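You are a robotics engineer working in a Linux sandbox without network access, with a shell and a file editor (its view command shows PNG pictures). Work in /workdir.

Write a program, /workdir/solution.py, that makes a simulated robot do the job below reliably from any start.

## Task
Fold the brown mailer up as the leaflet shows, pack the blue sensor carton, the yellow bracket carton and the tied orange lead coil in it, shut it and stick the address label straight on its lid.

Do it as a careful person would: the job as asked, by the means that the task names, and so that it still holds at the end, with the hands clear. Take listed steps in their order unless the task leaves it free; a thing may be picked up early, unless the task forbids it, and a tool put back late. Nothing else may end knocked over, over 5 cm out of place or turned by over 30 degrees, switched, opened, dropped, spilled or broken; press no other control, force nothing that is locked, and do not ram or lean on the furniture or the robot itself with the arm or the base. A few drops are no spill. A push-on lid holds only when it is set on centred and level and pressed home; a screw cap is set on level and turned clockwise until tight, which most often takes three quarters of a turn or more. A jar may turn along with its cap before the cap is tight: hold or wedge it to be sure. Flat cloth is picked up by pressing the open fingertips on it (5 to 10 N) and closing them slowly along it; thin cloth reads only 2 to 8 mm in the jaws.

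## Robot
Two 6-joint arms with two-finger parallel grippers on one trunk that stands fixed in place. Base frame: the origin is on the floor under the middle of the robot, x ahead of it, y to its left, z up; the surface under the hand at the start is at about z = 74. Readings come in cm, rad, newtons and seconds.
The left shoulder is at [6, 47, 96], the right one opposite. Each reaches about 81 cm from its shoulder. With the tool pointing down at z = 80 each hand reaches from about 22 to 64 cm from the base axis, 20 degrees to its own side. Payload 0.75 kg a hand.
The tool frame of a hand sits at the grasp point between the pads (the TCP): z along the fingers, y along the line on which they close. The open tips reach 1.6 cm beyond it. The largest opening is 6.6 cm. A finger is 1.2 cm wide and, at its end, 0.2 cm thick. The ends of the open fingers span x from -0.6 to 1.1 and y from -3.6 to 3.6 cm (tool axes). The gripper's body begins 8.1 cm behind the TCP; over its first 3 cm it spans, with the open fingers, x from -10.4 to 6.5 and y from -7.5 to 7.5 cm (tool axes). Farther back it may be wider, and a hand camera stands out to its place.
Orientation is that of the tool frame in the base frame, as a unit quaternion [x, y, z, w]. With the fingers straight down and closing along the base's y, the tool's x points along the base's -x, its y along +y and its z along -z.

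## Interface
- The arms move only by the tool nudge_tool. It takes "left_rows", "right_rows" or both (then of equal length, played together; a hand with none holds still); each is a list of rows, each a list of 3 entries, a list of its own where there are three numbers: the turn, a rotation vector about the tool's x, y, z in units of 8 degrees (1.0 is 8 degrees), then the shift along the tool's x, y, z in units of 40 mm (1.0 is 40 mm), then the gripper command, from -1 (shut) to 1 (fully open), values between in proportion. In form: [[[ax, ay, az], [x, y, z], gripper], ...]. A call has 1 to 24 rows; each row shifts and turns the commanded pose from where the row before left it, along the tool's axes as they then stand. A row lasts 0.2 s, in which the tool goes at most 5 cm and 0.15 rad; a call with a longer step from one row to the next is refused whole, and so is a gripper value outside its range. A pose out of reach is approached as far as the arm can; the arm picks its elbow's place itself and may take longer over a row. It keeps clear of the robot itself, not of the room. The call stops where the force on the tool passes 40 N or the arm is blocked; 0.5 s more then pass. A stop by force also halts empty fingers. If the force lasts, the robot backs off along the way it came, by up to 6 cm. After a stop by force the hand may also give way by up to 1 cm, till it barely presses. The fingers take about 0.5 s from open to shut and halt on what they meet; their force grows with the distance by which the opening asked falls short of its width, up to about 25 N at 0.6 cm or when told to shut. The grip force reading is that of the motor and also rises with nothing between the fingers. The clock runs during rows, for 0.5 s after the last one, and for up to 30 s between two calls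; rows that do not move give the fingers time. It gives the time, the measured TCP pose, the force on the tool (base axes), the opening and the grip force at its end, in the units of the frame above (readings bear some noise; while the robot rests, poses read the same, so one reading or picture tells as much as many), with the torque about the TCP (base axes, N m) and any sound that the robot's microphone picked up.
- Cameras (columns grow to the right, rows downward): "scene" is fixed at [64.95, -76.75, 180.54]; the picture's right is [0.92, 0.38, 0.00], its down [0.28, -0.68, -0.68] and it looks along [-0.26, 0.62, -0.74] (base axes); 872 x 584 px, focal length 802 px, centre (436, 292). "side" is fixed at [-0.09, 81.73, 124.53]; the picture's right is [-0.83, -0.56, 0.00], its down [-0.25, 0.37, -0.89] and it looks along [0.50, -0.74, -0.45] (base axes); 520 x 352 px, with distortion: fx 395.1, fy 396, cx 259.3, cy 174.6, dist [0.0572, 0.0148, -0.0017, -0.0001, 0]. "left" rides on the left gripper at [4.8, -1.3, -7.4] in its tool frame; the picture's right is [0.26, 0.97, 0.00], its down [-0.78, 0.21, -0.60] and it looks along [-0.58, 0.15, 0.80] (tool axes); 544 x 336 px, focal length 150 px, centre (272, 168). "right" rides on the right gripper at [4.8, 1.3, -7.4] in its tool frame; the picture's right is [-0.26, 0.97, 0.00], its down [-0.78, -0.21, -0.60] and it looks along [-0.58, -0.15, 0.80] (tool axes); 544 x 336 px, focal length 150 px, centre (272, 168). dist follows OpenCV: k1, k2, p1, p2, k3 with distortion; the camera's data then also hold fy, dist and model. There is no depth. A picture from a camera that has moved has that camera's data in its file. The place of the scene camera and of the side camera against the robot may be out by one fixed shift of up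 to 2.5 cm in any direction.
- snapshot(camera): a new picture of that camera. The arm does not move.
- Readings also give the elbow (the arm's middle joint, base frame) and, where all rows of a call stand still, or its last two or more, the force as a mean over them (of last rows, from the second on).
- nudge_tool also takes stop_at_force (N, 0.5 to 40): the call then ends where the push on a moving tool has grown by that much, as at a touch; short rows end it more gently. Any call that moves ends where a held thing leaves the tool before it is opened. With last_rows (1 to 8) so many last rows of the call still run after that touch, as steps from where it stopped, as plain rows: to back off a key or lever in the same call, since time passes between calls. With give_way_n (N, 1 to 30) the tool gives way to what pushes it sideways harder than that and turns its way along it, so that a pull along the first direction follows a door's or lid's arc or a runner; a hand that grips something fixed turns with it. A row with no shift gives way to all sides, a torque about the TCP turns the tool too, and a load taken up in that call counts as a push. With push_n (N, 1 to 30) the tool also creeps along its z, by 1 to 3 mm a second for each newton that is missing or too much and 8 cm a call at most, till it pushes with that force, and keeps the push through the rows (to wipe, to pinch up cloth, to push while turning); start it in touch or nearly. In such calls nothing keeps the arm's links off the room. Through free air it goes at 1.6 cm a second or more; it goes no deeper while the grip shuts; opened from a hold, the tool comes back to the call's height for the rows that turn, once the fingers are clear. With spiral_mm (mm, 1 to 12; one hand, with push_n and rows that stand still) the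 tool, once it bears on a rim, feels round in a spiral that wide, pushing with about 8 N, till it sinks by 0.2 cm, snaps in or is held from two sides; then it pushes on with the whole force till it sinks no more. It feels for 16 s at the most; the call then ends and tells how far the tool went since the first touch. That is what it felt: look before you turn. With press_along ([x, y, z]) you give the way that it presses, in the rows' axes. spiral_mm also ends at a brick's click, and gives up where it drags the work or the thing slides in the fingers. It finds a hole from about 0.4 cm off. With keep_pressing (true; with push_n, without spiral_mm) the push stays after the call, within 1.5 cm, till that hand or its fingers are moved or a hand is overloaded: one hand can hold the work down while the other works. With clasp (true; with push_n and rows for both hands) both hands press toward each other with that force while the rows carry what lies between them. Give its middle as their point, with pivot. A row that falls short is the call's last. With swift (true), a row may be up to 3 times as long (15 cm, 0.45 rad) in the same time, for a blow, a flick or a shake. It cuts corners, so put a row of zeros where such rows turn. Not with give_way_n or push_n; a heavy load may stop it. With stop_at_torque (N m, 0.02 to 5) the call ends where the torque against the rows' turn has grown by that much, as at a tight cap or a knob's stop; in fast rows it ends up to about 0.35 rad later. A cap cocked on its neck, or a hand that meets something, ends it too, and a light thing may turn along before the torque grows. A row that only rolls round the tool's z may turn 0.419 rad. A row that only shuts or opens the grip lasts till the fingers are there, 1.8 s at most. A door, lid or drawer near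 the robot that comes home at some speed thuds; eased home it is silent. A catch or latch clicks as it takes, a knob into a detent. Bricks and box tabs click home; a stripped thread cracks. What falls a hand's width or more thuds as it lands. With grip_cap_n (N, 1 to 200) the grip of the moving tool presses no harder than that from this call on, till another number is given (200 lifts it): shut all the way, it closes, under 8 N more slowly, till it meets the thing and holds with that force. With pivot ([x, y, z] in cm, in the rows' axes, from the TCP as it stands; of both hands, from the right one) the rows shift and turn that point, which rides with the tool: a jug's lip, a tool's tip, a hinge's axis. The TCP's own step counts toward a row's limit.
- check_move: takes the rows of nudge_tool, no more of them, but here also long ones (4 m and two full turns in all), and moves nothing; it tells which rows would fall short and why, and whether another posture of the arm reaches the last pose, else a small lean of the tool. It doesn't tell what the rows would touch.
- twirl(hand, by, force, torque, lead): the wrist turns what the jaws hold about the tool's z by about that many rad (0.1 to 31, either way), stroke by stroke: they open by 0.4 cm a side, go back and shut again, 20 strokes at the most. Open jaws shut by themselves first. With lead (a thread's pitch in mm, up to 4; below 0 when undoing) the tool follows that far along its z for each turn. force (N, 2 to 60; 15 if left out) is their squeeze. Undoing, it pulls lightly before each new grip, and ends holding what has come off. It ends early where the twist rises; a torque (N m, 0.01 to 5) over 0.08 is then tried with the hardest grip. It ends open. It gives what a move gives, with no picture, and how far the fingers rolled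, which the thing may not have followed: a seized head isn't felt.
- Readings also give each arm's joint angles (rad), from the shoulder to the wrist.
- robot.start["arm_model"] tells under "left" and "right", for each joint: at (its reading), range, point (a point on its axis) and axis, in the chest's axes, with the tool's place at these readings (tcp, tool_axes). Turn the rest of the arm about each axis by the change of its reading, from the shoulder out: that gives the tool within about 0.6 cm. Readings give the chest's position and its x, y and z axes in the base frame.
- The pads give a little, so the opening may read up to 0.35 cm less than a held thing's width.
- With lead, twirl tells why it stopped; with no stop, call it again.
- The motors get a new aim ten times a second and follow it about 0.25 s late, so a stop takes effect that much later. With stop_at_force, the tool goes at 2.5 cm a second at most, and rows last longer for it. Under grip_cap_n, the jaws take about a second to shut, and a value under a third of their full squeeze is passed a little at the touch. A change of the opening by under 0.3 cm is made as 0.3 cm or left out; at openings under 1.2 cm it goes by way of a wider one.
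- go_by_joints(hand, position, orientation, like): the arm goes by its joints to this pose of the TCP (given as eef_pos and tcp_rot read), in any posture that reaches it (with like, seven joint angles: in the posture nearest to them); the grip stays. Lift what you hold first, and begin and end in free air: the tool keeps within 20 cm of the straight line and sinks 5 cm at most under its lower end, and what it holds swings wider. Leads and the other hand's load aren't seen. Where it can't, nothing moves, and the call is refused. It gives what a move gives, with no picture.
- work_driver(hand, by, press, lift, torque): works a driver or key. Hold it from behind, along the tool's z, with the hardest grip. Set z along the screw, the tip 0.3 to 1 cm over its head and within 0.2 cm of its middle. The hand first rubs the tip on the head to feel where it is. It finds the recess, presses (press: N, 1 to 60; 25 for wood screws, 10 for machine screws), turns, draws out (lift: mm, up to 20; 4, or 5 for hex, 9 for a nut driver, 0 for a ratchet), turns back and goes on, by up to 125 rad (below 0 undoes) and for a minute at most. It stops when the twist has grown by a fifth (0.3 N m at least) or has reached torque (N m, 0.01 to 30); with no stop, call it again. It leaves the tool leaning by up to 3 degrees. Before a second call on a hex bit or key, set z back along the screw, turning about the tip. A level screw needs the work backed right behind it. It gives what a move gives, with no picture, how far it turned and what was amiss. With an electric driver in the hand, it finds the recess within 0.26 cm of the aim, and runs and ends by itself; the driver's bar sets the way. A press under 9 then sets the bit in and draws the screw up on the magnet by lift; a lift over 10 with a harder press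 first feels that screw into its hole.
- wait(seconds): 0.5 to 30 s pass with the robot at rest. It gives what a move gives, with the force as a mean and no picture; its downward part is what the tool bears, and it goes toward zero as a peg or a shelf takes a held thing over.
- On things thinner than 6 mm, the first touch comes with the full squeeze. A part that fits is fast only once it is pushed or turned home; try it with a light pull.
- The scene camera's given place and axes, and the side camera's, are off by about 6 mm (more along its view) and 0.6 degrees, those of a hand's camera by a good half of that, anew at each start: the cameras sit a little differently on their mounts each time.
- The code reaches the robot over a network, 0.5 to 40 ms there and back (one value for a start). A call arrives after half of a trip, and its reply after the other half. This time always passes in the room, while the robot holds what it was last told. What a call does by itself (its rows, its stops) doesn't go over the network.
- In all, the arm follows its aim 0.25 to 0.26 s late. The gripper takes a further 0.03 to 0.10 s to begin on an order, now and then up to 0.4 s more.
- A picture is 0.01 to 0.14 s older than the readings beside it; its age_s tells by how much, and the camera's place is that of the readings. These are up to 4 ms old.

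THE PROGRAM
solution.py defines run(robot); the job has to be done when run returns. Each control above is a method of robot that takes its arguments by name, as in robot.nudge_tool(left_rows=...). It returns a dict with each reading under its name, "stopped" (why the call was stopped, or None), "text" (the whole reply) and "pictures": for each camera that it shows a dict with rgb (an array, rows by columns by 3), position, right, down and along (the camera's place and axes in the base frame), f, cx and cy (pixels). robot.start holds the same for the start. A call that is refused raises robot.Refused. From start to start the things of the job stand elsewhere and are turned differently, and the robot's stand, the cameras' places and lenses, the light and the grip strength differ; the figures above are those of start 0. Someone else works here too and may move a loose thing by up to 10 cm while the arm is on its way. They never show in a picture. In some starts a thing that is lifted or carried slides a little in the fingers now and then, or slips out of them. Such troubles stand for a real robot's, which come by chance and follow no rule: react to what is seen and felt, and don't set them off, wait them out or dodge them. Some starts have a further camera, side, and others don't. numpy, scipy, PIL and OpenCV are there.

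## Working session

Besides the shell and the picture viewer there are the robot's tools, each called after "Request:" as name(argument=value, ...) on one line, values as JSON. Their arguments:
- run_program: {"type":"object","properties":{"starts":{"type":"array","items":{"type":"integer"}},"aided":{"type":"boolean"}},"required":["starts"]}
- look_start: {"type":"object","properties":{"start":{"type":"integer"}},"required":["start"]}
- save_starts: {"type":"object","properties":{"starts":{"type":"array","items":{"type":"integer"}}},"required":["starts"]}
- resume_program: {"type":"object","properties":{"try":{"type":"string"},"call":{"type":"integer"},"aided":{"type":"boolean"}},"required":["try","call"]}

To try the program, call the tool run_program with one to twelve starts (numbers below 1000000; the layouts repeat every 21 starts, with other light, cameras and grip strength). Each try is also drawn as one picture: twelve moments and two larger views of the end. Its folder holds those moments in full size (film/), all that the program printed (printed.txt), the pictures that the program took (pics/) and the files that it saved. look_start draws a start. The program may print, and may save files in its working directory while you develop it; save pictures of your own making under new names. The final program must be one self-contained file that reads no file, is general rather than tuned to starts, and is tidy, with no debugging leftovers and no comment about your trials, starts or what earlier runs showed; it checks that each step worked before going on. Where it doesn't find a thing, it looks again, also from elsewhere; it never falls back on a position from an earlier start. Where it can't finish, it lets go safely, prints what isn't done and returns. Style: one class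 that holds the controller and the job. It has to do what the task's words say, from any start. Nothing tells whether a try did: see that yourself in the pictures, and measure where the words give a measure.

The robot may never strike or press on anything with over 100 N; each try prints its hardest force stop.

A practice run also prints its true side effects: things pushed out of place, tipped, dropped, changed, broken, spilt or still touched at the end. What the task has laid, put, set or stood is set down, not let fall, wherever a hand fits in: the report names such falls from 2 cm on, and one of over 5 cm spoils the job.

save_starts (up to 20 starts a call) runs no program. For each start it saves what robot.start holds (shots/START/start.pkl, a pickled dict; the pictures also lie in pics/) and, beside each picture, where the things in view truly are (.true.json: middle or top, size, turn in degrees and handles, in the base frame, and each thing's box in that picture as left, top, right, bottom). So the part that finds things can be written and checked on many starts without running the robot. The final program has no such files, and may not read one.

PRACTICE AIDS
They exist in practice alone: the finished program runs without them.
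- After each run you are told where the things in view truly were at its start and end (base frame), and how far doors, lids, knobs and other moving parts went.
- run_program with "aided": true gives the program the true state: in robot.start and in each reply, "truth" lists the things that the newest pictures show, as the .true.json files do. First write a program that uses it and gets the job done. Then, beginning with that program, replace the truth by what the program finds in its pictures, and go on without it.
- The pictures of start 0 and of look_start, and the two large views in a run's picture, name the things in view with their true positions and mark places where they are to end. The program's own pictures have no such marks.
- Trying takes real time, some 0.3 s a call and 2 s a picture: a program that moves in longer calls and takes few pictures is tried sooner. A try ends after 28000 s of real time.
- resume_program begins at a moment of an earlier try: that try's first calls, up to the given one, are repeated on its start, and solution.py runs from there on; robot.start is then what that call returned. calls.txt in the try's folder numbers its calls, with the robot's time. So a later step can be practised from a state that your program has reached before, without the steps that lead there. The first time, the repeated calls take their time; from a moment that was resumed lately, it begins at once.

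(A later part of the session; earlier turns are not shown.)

```bash
cd /workdir/src; cat p3.py
```

```text
    # ------------------------------------------------------------------ basic skills

    def calibrate(self):
        """Look at the flat blank from several postures, to learn where the hands truly are."""
        for u, v, distance, side, lean in ((13, 6, 20, 90, 5), (14, 8, 20, 0, 10), (6, 8, 16, -90, 25), (2, 0, 20, -90, 45)):
            self.move({hand: self.gaze([hand * u, v, 0], distance, inward(hand, lean, side)) for hand in NAME})
            for hand in NAME:
                view = self.snap(hand)
                self.sight_fingertips(view)
                self.absorb(view)

    def land(self, hand, p, finger=0):
        """Lower a fingertip from just above p until something bears it."""
        for depth in (.4, .8, 1.2, 1.6):
            self.go(hand, np.subtract(p, depth * UP), finger=finger, step=.4, free=False)
            if self.tip(hand, finger)[2] > p[2] - depth + .2:
                break
        self.rep('land', hand, finger=finger)  #D
        self.settle(hand)

    def hold(self, hand, u, v, frame, gap, force=22.):
        """Pin the card to the bench with the fingertips."""
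        self.move({hand: [dict(p=[u, v, max(self.tip(hand)[2], 7)], R=frame, gap=gap), dict(p=[u, v, 2.5]),
                          dict(p=[u, v, 1], step=.8)]})
        self.land(hand, [u, v, CARD])
        self.go(hand, F=-force * UP, rows=2)

    def rise(self, *hands, height=9.):
        """Ease off, and draw the tools back along themselves to that height."""
        ways = {}
        for hand in hands:
            self.settle(hand)
            tip, along = self.tip(hand), self.pose(hand)[1][:, 2]
            ways[hand] = [dict(F=[0, 0, 0], rows=2), dict(p=tip + along * min((height - tip[2]) / min(along[2], -.5), 0))]
        self.move(ways)

    def glide(self, hand, spot, frame, gap):
        """Bring the outer fingertip inward just over the bench until the card's edge at that spot stops it."""
        out, spot = hand * U, np.array([*spot, 0.])
        way = dict(finger=-hand, gap=gap, R=frame)
        self.move({hand: [dict(way, p=spot + 2.4 * out + 4 * UP), dict(way, p=spot + 2.4 * out + .7 * UP, step=1.2)]})
        self.land(hand, spot + 2.4 * out, -hand)
        spot[2], correction = self.tip(hand, -hand)[2], np.zeros(3)
        for ahead, height in ((1.9, .35), (1.3, .25), (.7, .17), (-.5, .1), (-1.1, .1), (-1.7, .1)):
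            goal = spot + ahead * out + height * UP
            self.go(hand, goal + correction, finger=-hand, step=.5, free=False)
            correction += (goal - self.tip(hand, -hand)) * [0, 1, .8]
            self.rep('glide', hand, finger=-hand)  #D
            if ahead < 0 and (self.tip(hand, -hand) - spot) @ out < .3:
                break
        self.settle(hand)
        caught = self.tip(hand, -hand)[2] < spot[2] + .35
        self.move({hand: [dict(F=-2 * out - 6 * UP, rows=2), dict(F=-8 * out - 3 * UP, rows=2)]}, free=False)
        self.rep('seated', hand, finger=-hand)  #D
        return caught

    def poke(self, hand, length, top, force=7.):
        """Raise a flat flap by its free edge: push toward its crease and carry the edge up by friction."""
        out, hold = hand * U, self.force[-hand] * UP
        hinge = self.tip(hand, -hand) - length * out
        for _ in range(4):
            self.settle(hand)
            arm = self.tip(hand, -hand) - hinge
            now, radius = np.arctan2(arm[2], arm @ out), np.hypot(arm[2], arm @ out)
            self.log('   lever %.0f r %.1f' % (np.degrees(now), radius), self.tip(hand, -hand), self.felt(hand).round())  #D
            if now > top - .2 or radius < length - .9:
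                break
            ways = [dict(F=-force * out - 2 * UP, rows=2)] if now < .05 else []
            for angle in np.linspace(now, min(now + .5, top), 6)[1:]:
                ray, round_ = np.cos(angle) * out + np.sin(angle) * UP, np.cos(angle) * UP - np.sin(angle) * out
                ways.append(dict(p=hinge + radius * ray, finger=-hand, F=1.5 * round_ - force * ray))
            self.move({hand: ways, -hand: [dict(F=hold + .6 * force * out, rows=2), dict(rows=len(ways) - 1)]}, free=False)
        self.settle(hand)
        self.move({hand: [dict(F=[0, 0, 0], rows=2), dict(p=hinge + (length + 1.3) * out + 2.5 * UP, finger=-hand, step=1.5)],
                   -hand: [dict(F=hold, rows=2), dict(rows=2)]}, free=False)
        return hinge

    def from_base(self, way):
        """A way point given in the base frame, in the mailer's frame."""
        axes = self.mailer_frame()[1]
        return {key: self.local(value) if key == 'p' else axes.T @ value if key in 'RF' else value for key, value in way.items()}

    def drag(self, x, y, spots):
        """One stroke: slide and turn the blank toward its working place under a fingertip of each hand."""
        origin, axes = self.mailer_frame()
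        swing = np.clip(wrap(-np.pi / 2 - self.state[PLACE[2]]), -1.1, 1.1)
        pivot, goal = self.world(4 * V), np.array([x + 4, y, BENCH_Z])
        arms = self.world(spots) - pivot
        paths = np.array([pivot + arms] + [goal + arms @ spin(UP, a).T for a in np.linspace(0, swing, 5)])
        nearest = max(self.bench_edge + 3, 25)
        cost = 5 * np.maximum(nearest - paths[..., 0].min(0), 0) + np.maximum(paths[..., 0].max(0) - 45, 0)
        chosen = {hand: ((-hand * paths[..., 1]).min(0) - cost - .1 * np.abs(paths[-1, :, 0] - x)).argmax() for hand in NAME}
        frames = {hand: axes.T @ tool(180, 6, hand * 105) for hand in NAME}
        self.move({hand: dict(p=spots[chosen[hand]] + 8 * UP, R=frames[hand], gap=0) for hand in NAME})
        for hand in NAME:
            self.hold(hand, *spots[chosen[hand]][:2], frames[hand], 0, 7)
        ways = {}
        for hand in NAME:
            path = paths[:, chosen[hand]] + self.tip(hand)[2] * UP
            ways[hand] = [self.from_base(dict(p=a + (b - a) * t, F=-7 * UP + 2.5 * unit(b - a + 1e-6) - hand * V))
                          for a, b, parts in zip(path, path[1:], [1 + int(np.linalg.norm(goal - pivot) / 1.5)] + [1 + int(3 * abs(swing))] * 4)
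                          for t in np.arange(1, parts + 1) / parts if np.linalg.norm(b - a) > .1 or b is not path[-1]]
        self.move(ways, step=4, free=False)
        self.rep('dragged', LEFT, RIGHT)  #D
        self.rise(*NAME)
        self.state[PLACE] = [*(goal - spin(UP, swing) @ axes @ (4 * V))[:2], self.state[PLACE[2]] + swing]
        self.expect(shift=.7 + .08 * np.linalg.norm(goal - pivot) + abs(swing), yaw=2 + 5 * abs(swing))

    def inspect(self, hand, target, lean=40., distance=13.):
        self.move({hand: self.gaze(target, distance, inward(hand, lean))})
        return self.look(hand)

    # ------------------------------------------------------------------ walls and ears

    def pinch_ear(self, end):
        """Stand the left ear of the front (-1) or back (+1) wall up and pinch it. The ear's angle, or None."""
        if not self.glide(LEFT, (-14, end * 7.9), inward(LEFT, 20), 3.5):
            return None
        root = self.poke(LEFT, 5, .92)[0]
        lean, pitch = (12, -35) if end > 0 else (2, 45)
        under = [dict(p=[root - out, end * 7.9, z], R=inward(LEFT, tilt, pitch=t * pitch), finger=1)
                 for out, z, tilt, t in ((6, .55, 42, 0), (4.4, .55, 42, 0), (3.2, 1.1, 42, 0), (2, 2, 25, 0),
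                                         (1, 2.6, lean + 4, .2), (.2 + 2.8 * np.tan(np.radians(lean)), 2.8, lean, 1))]
        self.move({LEFT: under + [dict(gap=0, finger=1, rows=4), dict(rows=2)]}, step=1, free=False)
        self.rep('pinch', LEFT)  #D
        self.peek('pinched')  #D
        self.settle(LEFT)
        return 90 - lean if self.opening(LEFT) > .08 else None

    def crank_wall(self, end, ear, x):
        """Fold a wall over onto the floor by its pinched ear, so that it springs back upright; halfway, slide to x."""
        hinge, root = np.array([0, end * 5.65, CARD / 2]), np.array([-9, 0, CARD / 2])
        tip, frame = self.tip(LEFT), self.pose(LEFT)[1]
        slide = self.local([x, *self.world(0 * UP)[1:]])

        def bent(angle, slid=1.):
            own = turn(V, np.interp(angle, *EAR_PATH[end]) - ear)
            wall = turn(U, end * angle)
            return dict(p=hinge + wall @ (root + own @ (tip - root) - hinge) + .2 * UP + slid * slide, R=wall @ own @ frame)

        self.rise(RIGHT, height=5)
        self.hold(RIGHT, 18.5, -1, inward(RIGHT, 15, 90), 0, 9)
        self.move({LEFT: [bent(a, 0) for a in range(5, 61, 5)]}, free=False)
        if np.linalg.norm(slide) > .5:
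            self.move({LEFT: bent(60), RIGHT: dict(p=self.tip(RIGHT) + slide, F=2.5 * unit(slide) - 8 * UP)}, step=1.2, free=False)
            self.go(RIGHT, F=-10 * UP)
        arc = [bent(a) for a in range(65, 166, 5)]
        self.move({LEFT: arc + [dict(rows=2)]}, free=False)
        self.rep('cranked', LEFT)  #D
        self.peek('cranked')  #D
        self.last = self.robot.wait(seconds=25)
        self.peek('dwelt')  #D
        self.move({LEFT: arc[-2:6:-1] + [dict(gap=2.5, rows=3), dict(p=arc[7]['p'] - 8 * arc[7]['R'][:, 2])]}, free=False)
        self.state[PLACE[0]] = x

    def fold_ear(self, hand, end):
        """Push an ear in round its upright crease, far enough that it springs back to nearly square."""
        wall = turn(U, end * self.angle('back' if end > 0 else 'front'))

        def beside(radius, angle, height):
            a = np.radians(angle)
            return end * 5.65 * V + wall @ [hand * (9 + radius * np.cos(a)), end * height, radius * np.sin(a)] + CARD / 2 * UP

        frame = inward(hand, 52, -105, 168 if end > 0 else 180)
        self.move({hand: [dict(p=[hand * 16.5, end * 11.5, 7.5], R=frame, gap=0), dict(p=beside(6.8, -55, 2.4), step=2)]})
        arc = [beside(*way) for way in ((4.3, -45, 1.9), (3.7, -15, 1.8), (3.7, 15, 2.2), (3.8, 40, 2.7), (3.9, 65, 3.1), (4, 90, 3),
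                                        (4.1, 112, 2.6), (4.2, 132, 2.2), (4.3, 146, 1.9))]
        self.move({hand: [dict(p=p, rows=4 if i < 5 else 2) for i, p in enumerate(arc)]}, free=False)
        self.last = self.robot.wait(seconds=4)
        self.rep('ear', hand)  #D
        self.peek('ear')  #D
        self.move({hand: [dict(p=beside(4, 115, 1.8)), dict(p=beside(4, 60, 1.8)), dict(p=[hand * 17, end * 3, 5])]}, step=2, free=False)

    def pinch_front(self, hand):
        """Take the front wall from above, to hold the mailer by it. True if there is card in the jaws."""
        v = self.on_panel('front', 0, -9)[1]
        self.move({hand: [dict(p=[hand * 8, v, 10], R=inward(hand, 15, 180), gap=4, F=[0, 0, 0]), dict(p=[hand * 6, v, 7]),
                          dict(p=[hand * 5, v, 3.2], step=1)]})
        self.move({hand: [dict(gap=0, rows=3), dict(rows=2)]}, free=False)
        self.settle(hand)
        self.go(hand, F=-16 * UP, rows=2, free=False)
        self.rep('front pinch', hand)  #D
        return .08 < self.opening(hand) < .5

    def slide(self, hand, x, y):
        """Slide the mailer by its pinched front wall to that place, square to the robot."""
        self.settle(hand)
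        tip = self.tip(hand)
        self.go(hand, F=[0, 0, 0], rows=2, free=False)
        self.state[PLACE] = x, y, -np.pi / 2
        self.move({hand: [dict(p=tip + .2 * UP, R=inward(hand, 15, 180), step=1), dict(p=tip, F=-16 * UP, rows=2)]}, free=False)

    def let_go(self, hand, gap=3.5, height=12.):
        self.settle(hand)
        self.move({hand: [dict(F=[0, 0, 0], rows=2), dict(gap=gap, rows=3)]}, free=False)
        self.rise(hand, height=height)

    def nudge_back(self, hand):
        """Push the back wall upright from behind, so that its ears lie low enough for the side wall to close over them."""
        frame = inward(hand, 65, -105, 198)
        behind = [dict(p=[hand * 17, 9.5, 7.5], R=frame, gap=0), dict(p=[hand * 13, 9.2, 5]), dict(p=[hand * 8.3, 8.9, 4.6])]
        self.move({hand: behind}, step=2)
        self.move({hand: [dict(p=[hand * 8.2, 5.6, 4.6], step=.8), dict(rows=3), *behind[::-1]]}, step=2, free=False)
        self.expect({'back': 85}, 4, shift=.3, yaw=1.5)

    @staticmethod
    def roll_ways(hand, path, **more):
        return [dict(p=[hand * u, -.3, z], R=inward(hand, lean, pitch=pitch), gap=gap, finger=hand, **more)
                for u, z, lean, gap, pitch in path]

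    def get_under(self, hand, pivot):
        """Tip the mailer about its far edge by the pinched front wall, and put a fingertip under the raised flap."""
        self.settle(-hand)
        entry, tip, frame = self.roll_ways(hand, ROLL_ENTRY), self.tip(-hand), self.pose(-hand)[1]
        edge, most = -hand * pivot * U, 290 / (pivot + 21)

        def tipped(part):
            roll = turn(V, -hand * most * part)
            return dict(p=edge + roll @ (tip - edge) + .3 * part * UP, R=roll @ frame, F=[0, 0, 0])

        self.move({hand: entry[:2]}, step=2)
        self.move({-hand: [tipped(part) for part in (0, .3, .6, .85, 1)]}, free=False)
        self.move({hand: entry[2:4]}, step=1)
        self.peek('under')  #D
        self.move({-hand: [tipped(part) for part in (.7, .4, .15, 0)] + [dict(F=-16 * UP, rows=2)],
                   hand: [dict(entry[4], rows=4), dict(rows=2)]}, free=False)

    def squeeze_wall(self, hand):
        """Close the jaws on the foot of the rolled wall, rising so that its tabs ride over the floor. Its thickness."""
        for attempt in range(3):
            ways = self.roll_ways(hand, [(u, z + .3 * attempt * i, *rest) for i, (u, z, *rest) in enumerate(ROLL_SQUEEZE)], rows=2)
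            self.move({hand: ways}, free=False)
            self.rep('squeezed', hand)  #D
            self.peek()  #D
            if self.opening(hand) < 1.2:
                break
            self.move({hand: [dict(gap=3.7, finger=-hand, rows=2), *self.roll_ways(hand, ROLL_OVER[-1:])]}, step=1, free=False)
        return self.opening(hand)

    def seat_wall(self, hand):
        """Push the squeezed inner wall outward and draw it down by friction, until its tabs click into their slots."""
        for push in (11, 15, 19):
            self.settle(hand)
            inner = self.tip(hand, hand)
            self.move({hand: [dict(p=inner, finger=hand, gap=1.5, F=push * hand * U, rows=3), dict(rows=1),
                              dict(p=[*inner[:2], .7], finger=hand, F=push * (hand * U - .6 * UP), rows=5), dict(rows=2)]}, free=False)
            self.rep('drawn', hand)  #D
            self.peek()  #D
            if self.clicks >= 2:
                break
            self.settle(hand)
            self.move({hand: [dict(F=2 * hand * U, rows=2), dict(p=[*self.tip(hand)[:2], 2.2], rows=3), dict(gap=.5, rows=3)]}, free=False)

    def roll_wall(self, hand):
        """Roll a raised side flap over the ears, and lock its tabs in their slots. True if both clicked."""
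        self.clicks = 0
        self.move({hand: self.roll_ways(hand, ROLL_OVER)}, step=1, free=False)
        self.peek('rolled')  #D
        if .6 < self.squeeze_wall(hand) < 1.2:
            self.seat_wall(hand)
        self.let_go(hand, gap=4.5)
        return self.clicks >= 2
```

```bash
cd /workdir/src; cat p4.py p5.py
```

```text
    # ------------------------------------------------------------------ lid

    def lid_angle(self):
        """How far the lid has come from upright."""
        return self.angle('back') + self.angle('lid') - 90

    def enter_wings(self):
        """Pinch both wings, crank them square, and lower the lid by them until they are inside the side walls."""
        start = self.lid_angle()

        def bent(hand, wing, lid=start, radius=3., up=0., **way):
            frame, tilt, swing = inward(hand, 20, 0), turn(U, lid), turn(UP, -hand * wing)
            grip = [hand * 8.2, 0, 6.8 - 1.1 * hand] + swing @ (radius * hand * U - up * frame[:, 2])
            return dict(way, p=LID_HINGE + tilt @ grip, R=tilt @ swing @ frame)

        self.move({hand: [bent(hand, 0, radius=7, up=8, gap=4.5), bent(hand, 0, up=5), bent(hand, 0, step=1)] for hand in NAME})
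        self.move({hand: [dict(gap=0, rows=3), dict(rows=2)] for hand in NAME}, free=False)
        self.rep('wings', *NAME)  #D
        self.peek()  #D
        held = min(map(self.opening, NAME)) > .08
        if held:
            self.move({hand: [bent(hand, wing) for wing in np.linspace(6, 93, 15)] for hand in NAME}, free=False)
            self.rep('square', *NAME)  #D
            self.peek()  #D
            self.move({hand: [bent(hand, 93, lid, F=turn(U, lid) @ (-3 * UP), rows=2) for lid in np.linspace(start, 52, 10)]
                       for hand in NAME}, free=False)
            self.rep('lowered', *NAME)  #D
            self.peek()  #D
        wing, lid = (93, 52) if held else (0, start)
        for hand in (RIGHT, LEFT):
            clear = bent(hand, wing, lid, 3, 3.2 + hand)
            self.move({hand: [dict(F=[0, 0, 0]), dict(gap=2, rows=3), clear, dict(p=clear['p'] + 6 * hand * U + UP),
                              dict(p=[hand * 18, -3, 13], R=inward(hand, 0, pitch=10))]}, step=2, free=False)
            if hand == RIGHT and held:
                self.expect({('wing', side): 90 for side in NAME}, 1, shift=.7, yaw=2)
                self.expect({'lid': 52}, 4)
                self.inspect(hand, [6, -1, 7], 55, 11)
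                self.peek()  #D
                self.ck('lowered')  #D
                assert self.pin_lid(hand)
        return held

    def pin_lid(self, hand):
        """Hold the mailer with one fingertip on its side wall, against the wing, and the half-shut lid with the other."""
        way = dict(finger=-hand, R=inward(hand, 62), gap=OPEN)
        self.move({hand: [dict(way, p=[hand * 12, 1, 8]), dict(way, p=[hand * 7.5, 1, 7.6], step=.8), dict(rows=2)]}, free=False)
        self.rep('at wing', hand, finger=-hand)  #D
        self.peek()  #D
        self.land(hand, [hand * 7.5, 1, 6.3], -hand)
        pinned = self.tip(hand, -hand)[2] > 5.4
        if pinned:
            self.move({hand: [dict(F=-16 * UP, rows=3), dict(gap=5.2, finger=-hand, rows=3)]}, free=False)
        self.rep('pinned', hand, finger=-hand)  #D
        self.peek()  #D
        return pinned

    def on_lid(self, lid, tuck, radius, along):
        """A point on the tuck, that far from its crease, at these angles of lid (from upright) and tuck."""
        return LID_HINGE + turn(U, lid) @ (LID_LENGTH * UP + radius * turn(U, tuck) @ UP) + along * U

    def crease_tuck(self, hand):
        """Pinch the tuck from above and crank it over, bearing down through the lid so that the mailer stays put."""
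        lid = self.lid_angle()

        def bent(angle, radius=3., **way):
            return dict(way, p=self.on_lid(lid, angle, radius, hand), R=turn(U, lid + angle) @ inward(hand, 20, 0))

        self.move({hand: [bent(0, 9, gap=4.5), bent(0, 6), bent(0, step=1)]})
        self.move({hand: [dict(gap=0, rows=3), dict(rows=2)]}, free=False)
        held = self.opening(hand) > .08
        self.rep('tuck', hand)  #D
        if held:
            self.move({hand: [bent(0, F=-6 * UP, rows=2)] + [bent(a) for a in range(6, 85, 6)]}, free=False)
            self.last = self.robot.wait(seconds=4)
            self.rep('cranked', hand)  #D
            self.peek()  #D
            self.move({hand: [bent(a) for a in range(78, 45, -6)] + [dict(F=[0, 0, 0])]}, free=False)
        self.move({hand: [dict(gap=3, rows=3), bent(48 * held, 8.5)]}, free=False)
        return held

    def close_lid(self, hand):
        """Squeeze lid and tuck into a wedge between the fingers, swing it into the mailer, and press the lid home."""
        start = self.lid_angle()

        def wedge(lid, tuck, gap, radius=3.6, **way):
            frame = turn(U, lid - np.interp(tuck, (30, 120), (45, 29))) @ inward(hand, 0, 0)
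            return dict(way, p=self.on_lid(lid, tuck, radius, hand), finger=hand, gap=gap, R=frame)

        self.move({hand: [dict(wedge(start, 30, OPEN), p=self.on_lid(start, 0, 5, hand) + 4 * UP), wedge(start, 15, OPEN)]}, step=2)
        for part in (((30, OPEN), (45, OPEN), (60, OPEN), (75, 6.3), (90, 5.6)), ((105, 4.8), (120, 3.9))):
            self.move({hand: [wedge(start, t, gap) for t, gap in part]}, step=.5, free=False)
            self.rep('wedge', hand, finger=hand)  #D
            self.peek()  #D
        for lids in np.linspace(start, 72, 5)[1:].reshape(2, 2):
            self.move({hand: [wedge(lid, 120, 3.9, rows=2) for lid in lids]}, free=False)
            self.rep(lids[-1], hand, finger=hand)  #D
            self.peek()  #D
        self.ck('entered')  #D
        self.settle(hand)
        self.move({hand: [dict(gap=OPEN, rows=3), dict(p=self.tip(hand) - 6 * self.pose(hand)[1][:, 2])]}, free=False)
        self.peek('opened')  #D
        self.rise(*NAME, height=13)

    def press_lid(self, hand):
        """Press the front of the lid down with closed fingertips. True if it went home."""
        self.move({hand: [dict(p=[0, -2.8, 13], R=inward(hand, 30, 0), gap=0), dict(p=[0, -2.9, 10])]})
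        self.move({hand: [dict(p=[0, -3.4, 6.2], step=.5), dict(F=-9 * UP, rows=3), dict(rows=3)]}, free=False)
        self.rep('pressed', hand)  #D
        home = self.tip(hand)[2] < 6.8
        self.rise(hand, height=11)
        return home

    # ------------------------------------------------------------------ survey

    @staticmethod
    def cleaned(mask, size, how=cv2.MORPH_OPEN):
        return cv2.morphologyEx(mask.astype('u1'), how, cv2.getStructuringElement(cv2.MORPH_ELLIPSE, (size, size))) > 0

    def plan(self, views):
        """Per cell of the bench's plan, how many views show bench, card and white there."""
        counts = np.zeros((3, *PLAN.shape[:2]))
        for view in views:
            pixels, depth = self.project(view, PLAN)
            warm, green, light = (map_coordinates(view[key], [pixels[..., 1], pixels[..., 0]], order=1, cval=np.nan)
                                  for key in ('warm', 'green', 'light'))
            seen = (depth > 5) & (np.linalg.norm(PLAN - self.camera(view, self.state)[0], axis=2) < 70)
            counts += seen & [(np.abs(warm + .27) < .17) & (np.abs(green) < .1) & (light > -.75),
                              (warm > .17) & (warm < .95) & (np.abs(green - .05) < .13), (np.abs(warm - .05) < .1) & (light > .15)]
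        return counts

    def measure_bench(self, views):
        """Find the bench's front edge and the foot of the leaflet."""
        bench, card, white = self.plan(views)
        x, y = PLAN[..., 0], PLAN[..., 1]
        bench = self.cleaned(bench > card, 7) & (np.abs(y - 10) < 50)
        fronts = x[bench.argmax(0), 0][bench.any(0)]
        leaflet = self.cleaned(self.cleaned(white > 0, 9, cv2.MORPH_CLOSE), 17) & (np.abs(y - 5) < 25) & (x > 48)
        if len(fronts):
            self.bench_edge = np.percentile(fronts, 20)
        self.leaflet = np.percentile(x[leaflet], 1) if leaflet.any() else max(self.bench_edge, BASE_FRONT) + 38

    def find_blank(self, views):
        """Search the whole bench for the flat blank."""
        bench, card, _ = self.plan(views)
        votes = ((card * (PLAN[..., 0] > self.bench_edge + 1) * (PLAN[..., 1] > -42) - bench) / np.maximum(card + bench, 1)).astype('f4')
        votes, best = np.pad(votes, 60), (-np.inf,)
        for yaw in np.radians(np.arange(-180, 180, 4)):
            shape = np.zeros((121, 121), 'f4')
            for *_, outline in PANELS.values():
                cv2.fillPoly(shape, [np.round(np.array(outline) @ spin(UP, yaw)[:2, :2].T / CELL + 60).astype('i4')[:, ::-1]], 1)
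            scores = cv2.matchTemplate(votes, shape, cv2.TM_CCORR) / shape.sum()
            best = max(best, (scores.max(), *PLAN.reshape(-1, 3)[scores.argmax(), :2], yaw))
        self.log('blank', np.round(best[:3], 2), np.degrees(best[3]).round())  #D
        return best[1:] if best[0] > .4 else None

    def patches(self, view, mask, origin, axes=np.eye(3)):
        """The mask's patches as rectangles on a plane: (middle, (length, width), axes with the length first)."""
        found = []
        for outline in cv2.findContours(mask.astype('u1'), cv2.RETR_EXTERNAL, cv2.CHAIN_APPROX_NONE)[0]:
            if len(outline) > 12:
                flat = (self.on_plane(view, outline[:, 0], origin, axes[:, 2]) - origin) @ axes[:, :2]
                middle, size, bearing = cv2.minAreaRect(flat.astype('f4'))
                bearing = (bearing + 90 * (size[0] < size[1]) + 90) % 180 - 90
                found.append((origin + axes[:, :2] @ middle, sorted(size)[::-1], axes @ turn(UP, bearing)))
        return found

    def see_goods(self, view, name, near=None):
        """The middle and axes (base frame) of the patch most like that thing, or None."""
        warm, green, (length, width, height) = view['warm'], view['green'], GOODS[name][0]
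        colour = {'blue': warm < -.62, 'yellow': (warm > .75) & (green > .16), 'orange': (warm > .8) & (green < .02)}[name.split()[0]]
        level, found = (BENCH_Z + height / 2) * UP, []
        eye = self.camera(view, self.state)[0]
        colour = self.cleaned(colour & (view['light'] > -2), int(view['f'] / (eye - level)[2] * .55) * 2 + 1, cv2.MORPH_CLOSE)
        for middle, size, axes in self.patches(view, colour, level):
            slant = (middle - eye)[:2] / (eye - level)[2]
            misfit = np.abs(np.log(size / (np.abs(slant @ axes[:2, :2]) * height + [length, width]) + 1e-9)).max()
            on_bench = 15 < middle[0] < self.leaflet + 12 and -25 < middle[1] < 64 and np.linalg.norm(slant) < 1.5
            if on_bench and misfit < .4:
                found.append((misfit + (0 if near is None else np.linalg.norm(middle - near) / 50), middle, axes))
        return min(found, key=lambda entry: entry[0])[1:] if found else None
```

```bash
cd /workdir/src; cat p6.py dev.py mk.py off.py
```

```text
    # ------------------------------------------------------------------ label

    def see_label(self, view, near, axes, within):
        """The label's middle and axes (base frame), if it lies in that plane within that far of that place."""
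        disc = cv2.getStructuringElement(cv2.MORPH_ELLIPSE, (int(view['f'] / max(self.project(view, near)[1], 10)) * 2 + 1,) * 2)
        for light in (.3, 0, -.3, -.6):
            white, solid = (view['light'] > light) & (np.abs(view['warm'] - .02) < .12), np.zeros(view['warm'].shape, 'u1')
            cv2.drawContours(solid, cv2.findContours(white.astype('u1'), cv2.RETR_EXTERNAL, cv2.CHAIN_APPROX_NONE)[0], -1, 1, -1)
            for middle, size, own in self.patches(view, cv2.morphologyEx(solid, cv2.MORPH_OPEN, disc), near, axes):
                if np.linalg.norm(middle - near) < within and np.abs(np.divide(size, LABEL_SIZE) - 1).max() < .13:
                    return self.fit_label(view, middle, own)
        return None

    def fit_label(self, view, middle, axes):
        """Refine the label's place by its four edges; its known size tells how far off it is."""
        eye, offsets = self.camera(view, self.state)[0], np.arange(-.6, .61, .03)
        normals = np.repeat([U, -U, V, -V], 12, 0)
        points = (normals + np.cross(UP, normals) * np.tile(np.linspace(-.8, .8, 12), 4)[:, None]) * [*LABEL_SIZE, 0] / 2
        gradient = np.c_[normals[:, :2], np.cross(points, normals)[:, 2], (points * normals).sum(1)]
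        for _ in range(2):
            at = self.project(view, middle + (points[:, None] + normals[:, None] * offsets[:, None]) @ axes.T)[0]
            profile = map_coordinates(view['rgb'][..., 2].astype('f4'), [at[..., 1], at[..., 0]], order=1)
            miss, change = offsets[4:-4][(profile[:, :-8] - profile[:, 8:]).argmax(1)], np.zeros(4)
            for scale in (1, .3, .1, .05, .05):
                weight = 1 / (1 + np.square((miss - gradient @ change) / scale))
                change = np.linalg.solve(gradient.T * weight @ gradient, gradient.T * weight @ miss)
            middle, axes = eye + (middle + axes[:, :2] @ change[:2] - eye) / (1 + change[3]), axes @ spin(UP, change[2])
        self.log('  label', middle, np.degrees(np.arctan2(-axes[0, 1], axes[1, 1])).round(1), np.median(np.abs(miss - gradient @ change)).round(2))  #D
        return middle, axes

    @staticmethod
    def label_grip(lean, swing):
        """Tool axes in the label's own: leaning toward its far end, and swung about the closing line."""
        return tool(-90, lean) @ turn(V, swing)

    def label_attitude(self, middle, axes):
        """The lean and swing in which the hand best gets at the label's free end."""
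        def room(lean, swing):
            frame, tip = axes @ self.label_grip(lean, swing), middle + axes @ [-4.4, 0, -1]
            body = tip + np.array([(x, y, -z) for x in (-2.6, 2.6) for y, z in ((4.5, 6.7), (6, 8.8), (6, 11.3), (.5, 22))]) @ frame.T
            q = inverse(RIGHT, tip - frame @ [0, 2.5, TIP], frame)
            return min(np.maximum(body[:, 0] - BASE_FRONT, body[:, 2] - BASE_TOP).min() / 8, 2.95 - q[2], 2.4 - abs(q[3]), q[4] - .35)

        return max(((lean, swing) for lean in range(25, 56, 3) for swing in (-22, -15, 0, 15)),
                   key=lambda pair: min(room(*pair), .08) * 600 + pair[0] - abs(pair[1]) / 4)

    def take_label(self, middle, axes):
        """Scoop the label's free end up, pinch it and peel it off its feeder. The tool's swing."""
        lean, swing = self.label_attitude(middle, axes)

        def at(along, up, **way):
            return self.from_base(dict(way, p=middle + axes @ [along, 0, up], finger=1, R=axes @ self.label_grip(lean, swing)))

        sight = self.gaze(middle - 3 * axes[:, 0], 6, axes @ self.label_grip(lean, swing))
        self.move({RIGHT: [self.from_base(sight), dict(rows=2)]}, step=2)
        middle, axes = self.see_label(self.snap(RIGHT), middle, axes, 3) or (middle, axes)
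        slope = np.tan(np.radians(lean))
        back, low = -4.5 - slope / 2, -.5 - .65 / slope
        self.move({RIGHT: [at(back, 2, gap=5), at(back, -.3, step=.6), at(-4.2, low, step=.4)]})
        self.move({RIGHT: [at(-3.3, low - .2), at(-2.9, -.3), at(-2.6, .6), dict(gap=0, finger=1, rows=7), dict(rows=3)]}, step=.3, free=False)
        self.lab('pinched')  #D
        self.move({RIGHT: [at(-2.2, 1.4), at(-1.2, 3), at(.2, 5.5), at(.2, 9, step=1)]}, step=.35, free=False)
        return swing

    def lay_label(self, swing):
        """Bring the label over the lid, see how it sits in the fingers, and lay it down far end first."""
        square, slant = turn(UP, 90), turn(V, 25)
        frame = square @ self.label_grip(65, swing)
        hover = LABEL_PLACE + [0, -2, 5.2]
        self.move({RIGHT: [dict(R=square @ self.label_grip(8, swing), p=self.tip(RIGHT) * [1, 1, 0] + 17 * UP),
                           dict(p=hover + [6, -2, 5], R=square @ self.label_grip(30, swing)), dict(p=hover + 3 * UP, R=frame)],
                   LEFT: self.gaze([3.5, 1, LID_TOP + 1], 11, inward(LEFT, 30, 180, pitch=-10))})
        self.go(RIGHT, hover, step=.6)
        view = self.snap(LEFT)
        self.absorb(view)
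        to_base, tip = self.mailer_frame()[1], self.tip(RIGHT)
        seen = self.see_label(view, self.world(tip + square @ slant @ (2.3 * U)), to_base @ square @ slant, 3)
        self.lab('hover')  #D
        if not seen:
            return False
        middle, axes = self.local(seen[0]), to_base.T @ seen[1]
        mend = square @ slant @ axes.T
        frame, arm = mend @ frame, mend @ (tip - middle) - square @ slant @ (4 * U)
        end, length = LABEL_PLACE + 4 * V, -arm @ square @ slant[:, 0]
        self.log('arm', arm, length, Rotation.from_matrix(mend).as_rotvec(degrees=True))  #D
        self.move({RIGHT: [dict(p=end + arm + .8 * UP, R=frame, step=.5), dict(p=end + arm, step=.3)]}, free=False)
        self.lab('touch')  #D
        self.move({RIGHT: [dict(p=end + turn(U, angle) @ arm, rows=2) for angle in (6, 12, 18)]}, free=False)
        self.lab('laid')  #D
        self.move({LEFT: [dict(p=LABEL_PLACE + [0, 2.8, 3], R=inward(LEFT, 35, 0), gap=0), dict(p=LABEL_PLACE + [0, 2.8, .6], step=.6)]})
        self.land(LEFT, LABEL_PLACE + 2.8 * V)
        self.go(LEFT, F=-10 * UP, rows=3, free=False)
        self.lab('pressed')  #D
        self.ck('pressed')  #D
        self.move({RIGHT: [dict(gap=2.5, finger=1, rows=5), dict(rows=2)]}, free=False)
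        self.lab('opened')  #D
        tip = self.tip(RIGHT, 1)
        for back in (1, 2.5, 5):  #D
            self.move({RIGHT: dict(p=tip - back * V + .1 * back * UP, finger=1, step=.4)}, free=False)
            self.lab('back')  #D
        self.go(RIGHT, tip - 4 * V + 6 * UP, square @ self.label_grip(40, swing))
        self.rise(LEFT)
        return True

    def rub_label(self):
        """Dab the whole label down, from the end that is stuck toward the other."""
        self.move({RIGHT: dict(p=[16, -8, 15], R=inward(RIGHT, 25), gap=OPEN), LEFT: dict(p=LABEL_PLACE + [0, 3, 1.5])})
        for v in (3.3, 1.7, 0, -1.7, -3.3):
            spots = [LABEL_PLACE + [u, v, 0] for u in (0, -2.2, 2.2)]
            self.move({LEFT: [way for spot in spots for way in (
                dict(p=spot + 1.3 * UP), dict(p=spot, rows=2), dict(F=-8 * UP), dict(rows=2), dict(p=spot + 1.3 * UP, F=[0, 0, 0], rows=2))]},
                free=False)
            self.lab('dab', ['right'])  #D
        self.rise(LEFT, height=12)

    # dev harness
    def log(self,*a):
        with open('log.txt','a') as f: f.write(' '.join(str(x) for x in a)+'\n')
    def heard(self):
        s=[v for k,v in self.last.items() if 'sound' in k or 'hear' in k]
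        if s: self.log('   SOUND',self.robot.n,s)
    def short(self,n): return n if isinstance(n,str) else n[0].replace('front ','f').replace('back ','b')+'LR'[n[1]>0]
    def true_state(self):
        th={t['name']:t for t in self.robot.truth};m=th.get('brown mailer');ang={}
        for n in CREASE:
            k=n if isinstance(n,str) else NAME[n[1]]+' '+n[0]
            k=k.replace('outer','outer wall').replace('inner','inner wall').replace('ridge','wall top').replace('wing','lid wing').replace('tuck','tuck flap')
            if k in('front','back'):k+=' wall'
            if 'brown mailer '+k in th: ang[n]=th['brown mailer '+k]['now']
        return m,ang
    def tell(self,tag=''):
        m,ang=self.true_state()
        if m: self.log(f' #{self.robot.n} pic{self.robot.pics} {tag} TRUE',m['centre'][:2],m['yaw'],'tilt %s'%m['tilt'] if m['tilt'] else '',' '.join(f'{self.short(n)}={a:.0f}' for n,a in ang.items() if abs(a)>1.5 and not(getattr(self,"quiet",0) and n not in("lid","tuck") and n[0]!="wing")))
    def peek(self,tag='',cam='scene'):
        self.robot.snapshot(camera=cam)
        if getattr(self,'quiet',0):
            T={t['name']:t for t in self.robot.truth}
            for c in('left','right'):
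                if not all('brown mailer '+k in T for k in('lid','tuck flap','left lid wing','right lid wing')):
                    self.robot.snapshot(camera=c);T.update({t['name']:t for t in self.robot.truth})
            self.robot.truth=list(T.values())
        self.tell(tag)
    def seen(self,view,state,miss,fits):
        m,ang=self.true_state();im=cv2.resize(np.ascontiguousarray(view['rgb'][...,::-1]),None,fx=2,fy=2,interpolation=cv2.INTER_CUBIC)
        for P,c in zip(self.dbg,((0,0,255),(0,255,0))):
            for p in P: cv2.circle(im,tuple(int(x) for x in np.clip(p*2+1,-99,2000)),1,c,-1)
        os.makedirs('fit',exist_ok=True);cv2.imwrite('fit/%03d.jpg'%self.robot.pics,im)
        e=state[PLACE]*[1,1,180/np.pi]
        self.log(f' look pic{self.robot.pics} {NAME[view["hand"]][0]}','ok' if fits else 'BAD',len(miss),'%.2f'%(np.median(np.abs(miss)) if len(miss) else 9),e.round(1),('err %s'%(e-[*m['centre'][:2],m['yaw']]).round(1)) if m else '',
            ' '.join(f'{self.short(n)}={np.degrees(state[i]):.0f}'+(f'({ang[n]:.0f})' if n in ang else '') for n,i in CREASE.items() if abs(state[i])>.06 or abs(ang.get(n,0))>3))
    def rep(self,tag,*hands,finger=0):
        for h in hands:
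            self.log(f'  {self.robot.n} t={self.last["time"]:.0f} {tag} {NAME[h][0]} tip',self.tip(h,finger).round(1),'err',(self.pose(h)[0]-self.pose(h,self.aim[h])[0]).round(1),'F',self.felt(h).round(0),'gap',self.opening(h),self.last[NAME[h]+'_finger_force'])
    def cheat(self):
        m,ang=self.true_state();self.state[PLACE]=[*m['centre'][:2],np.radians(m['yaw'])]
    def ck(self,name):
        d={k:v for k,v in self.__dict__.items() if k not in('robot','last','dbg')}
        pickle.dump((self.robot.n,self.robot.pics,d),open(f'ck_{name}.pkl','wb'));self.log('== ck',name,self.robot.n,'t=%.0f'%self.last['time'])

import os,pickle,base64,zlib,traceback
np.set_printoptions(precision=2,suppress=True,linewidth=200)
class Rec:
    def __init__(s,r):
        s._r=r;s.start=r.start;s.Refused=r.Refused;s._f=open('rec.pkl','wb');s.n=0;s.pics=0;s.truth=r.start.get('truth',[])
    def __getattr__(s,n):
        def f(**kw):
            out=getattr(s._r,n)(**kw);s.n+=1
            if out.get('pictures'): s.pics+=1;s.truth=out.get('truth',[])
            pickle.dump((s.n,n,kw,{k:v for k,v in out.items() if k!='pictures'}),s._f);s._f.flush();return out
        return f
def run(robot):
    r=Rec(robot)
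    if RESUME:
        b=MailerJob.__new__(MailerJob);r.n,r.pics,d=pickle.loads(zlib.decompress(base64.b64decode(RESUME)));b.clicks=0;b.slack={};b.__dict__.update(d);b.robot=r
        b.last=robot.start if 'left_eef_pos' in robot.start else r.wait(seconds=.5)
    else: b=MailerJob(r)
    try: experiment(b)
    except Exception: b.log('EXC',*[l.strip() for l in traceback.format_exc().split('\n') if 'File' in l or 'Error' in l or 'Refused' in l][1:])
    b.log('end t=%.0f calls %d'%(b.last['time'],r.n))
# mk.py exp.py [run_prefix ckname]
import sys,glob,base64,zlib,pickle
src=''.join(open(f).read() for f in sorted(glob.glob('/workdir/src/p[0-9].py')))+open('/workdir/src/dev.py').read()
res=''
if len(sys.argv)>2:
    f=glob.glob(f'/workdir/runs/{sys.argv[2]}*/ck_{sys.argv[3]}.pkl')[0];raw=open(f,'rb').read();res=base64.b64encode(zlib.compress(raw)).decode();print(f,'call',pickle.loads(raw)[0])
open('/workdir/solution.py','w').write(src+f'RESUME={res!r}\n'+open(sys.argv[1]).read())
compile(open('/workdir/solution.py').read(),'s','exec')
import os,json,glob
os.chdir('/tmp');exec(open('/workdir/solution.py').read())
class Fake:
    def __init__(s,start): s.start=start;s.truth=[];s.n=0;s.pics=0
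    def wait(s,**k): return s.start
    def snapshot(s,**k): return s.start
def job(s): return MailerJob(Fake(pickle.load(open(f'/workdir/shots/{s}/start.pkl','rb'))))
def pic(run,n):
    f=[x for x in sorted(glob.glob(f'/workdir/runs/{run}*/pics/*.png')) if '/000_' not in x][n-1];j=json.load(open(f[:-4]+'.json'));j['rgb']=cv2.imread(f)[...,::-1];return (-1 if 'left' in f else 1),j
def load(run,name,start):
    b=job(start);b.__dict__.update(pickle.load(open(glob.glob(f'/workdir/runs/{run}*/ck_{name}.pkl')[0],'rb'))[2]);return b
```

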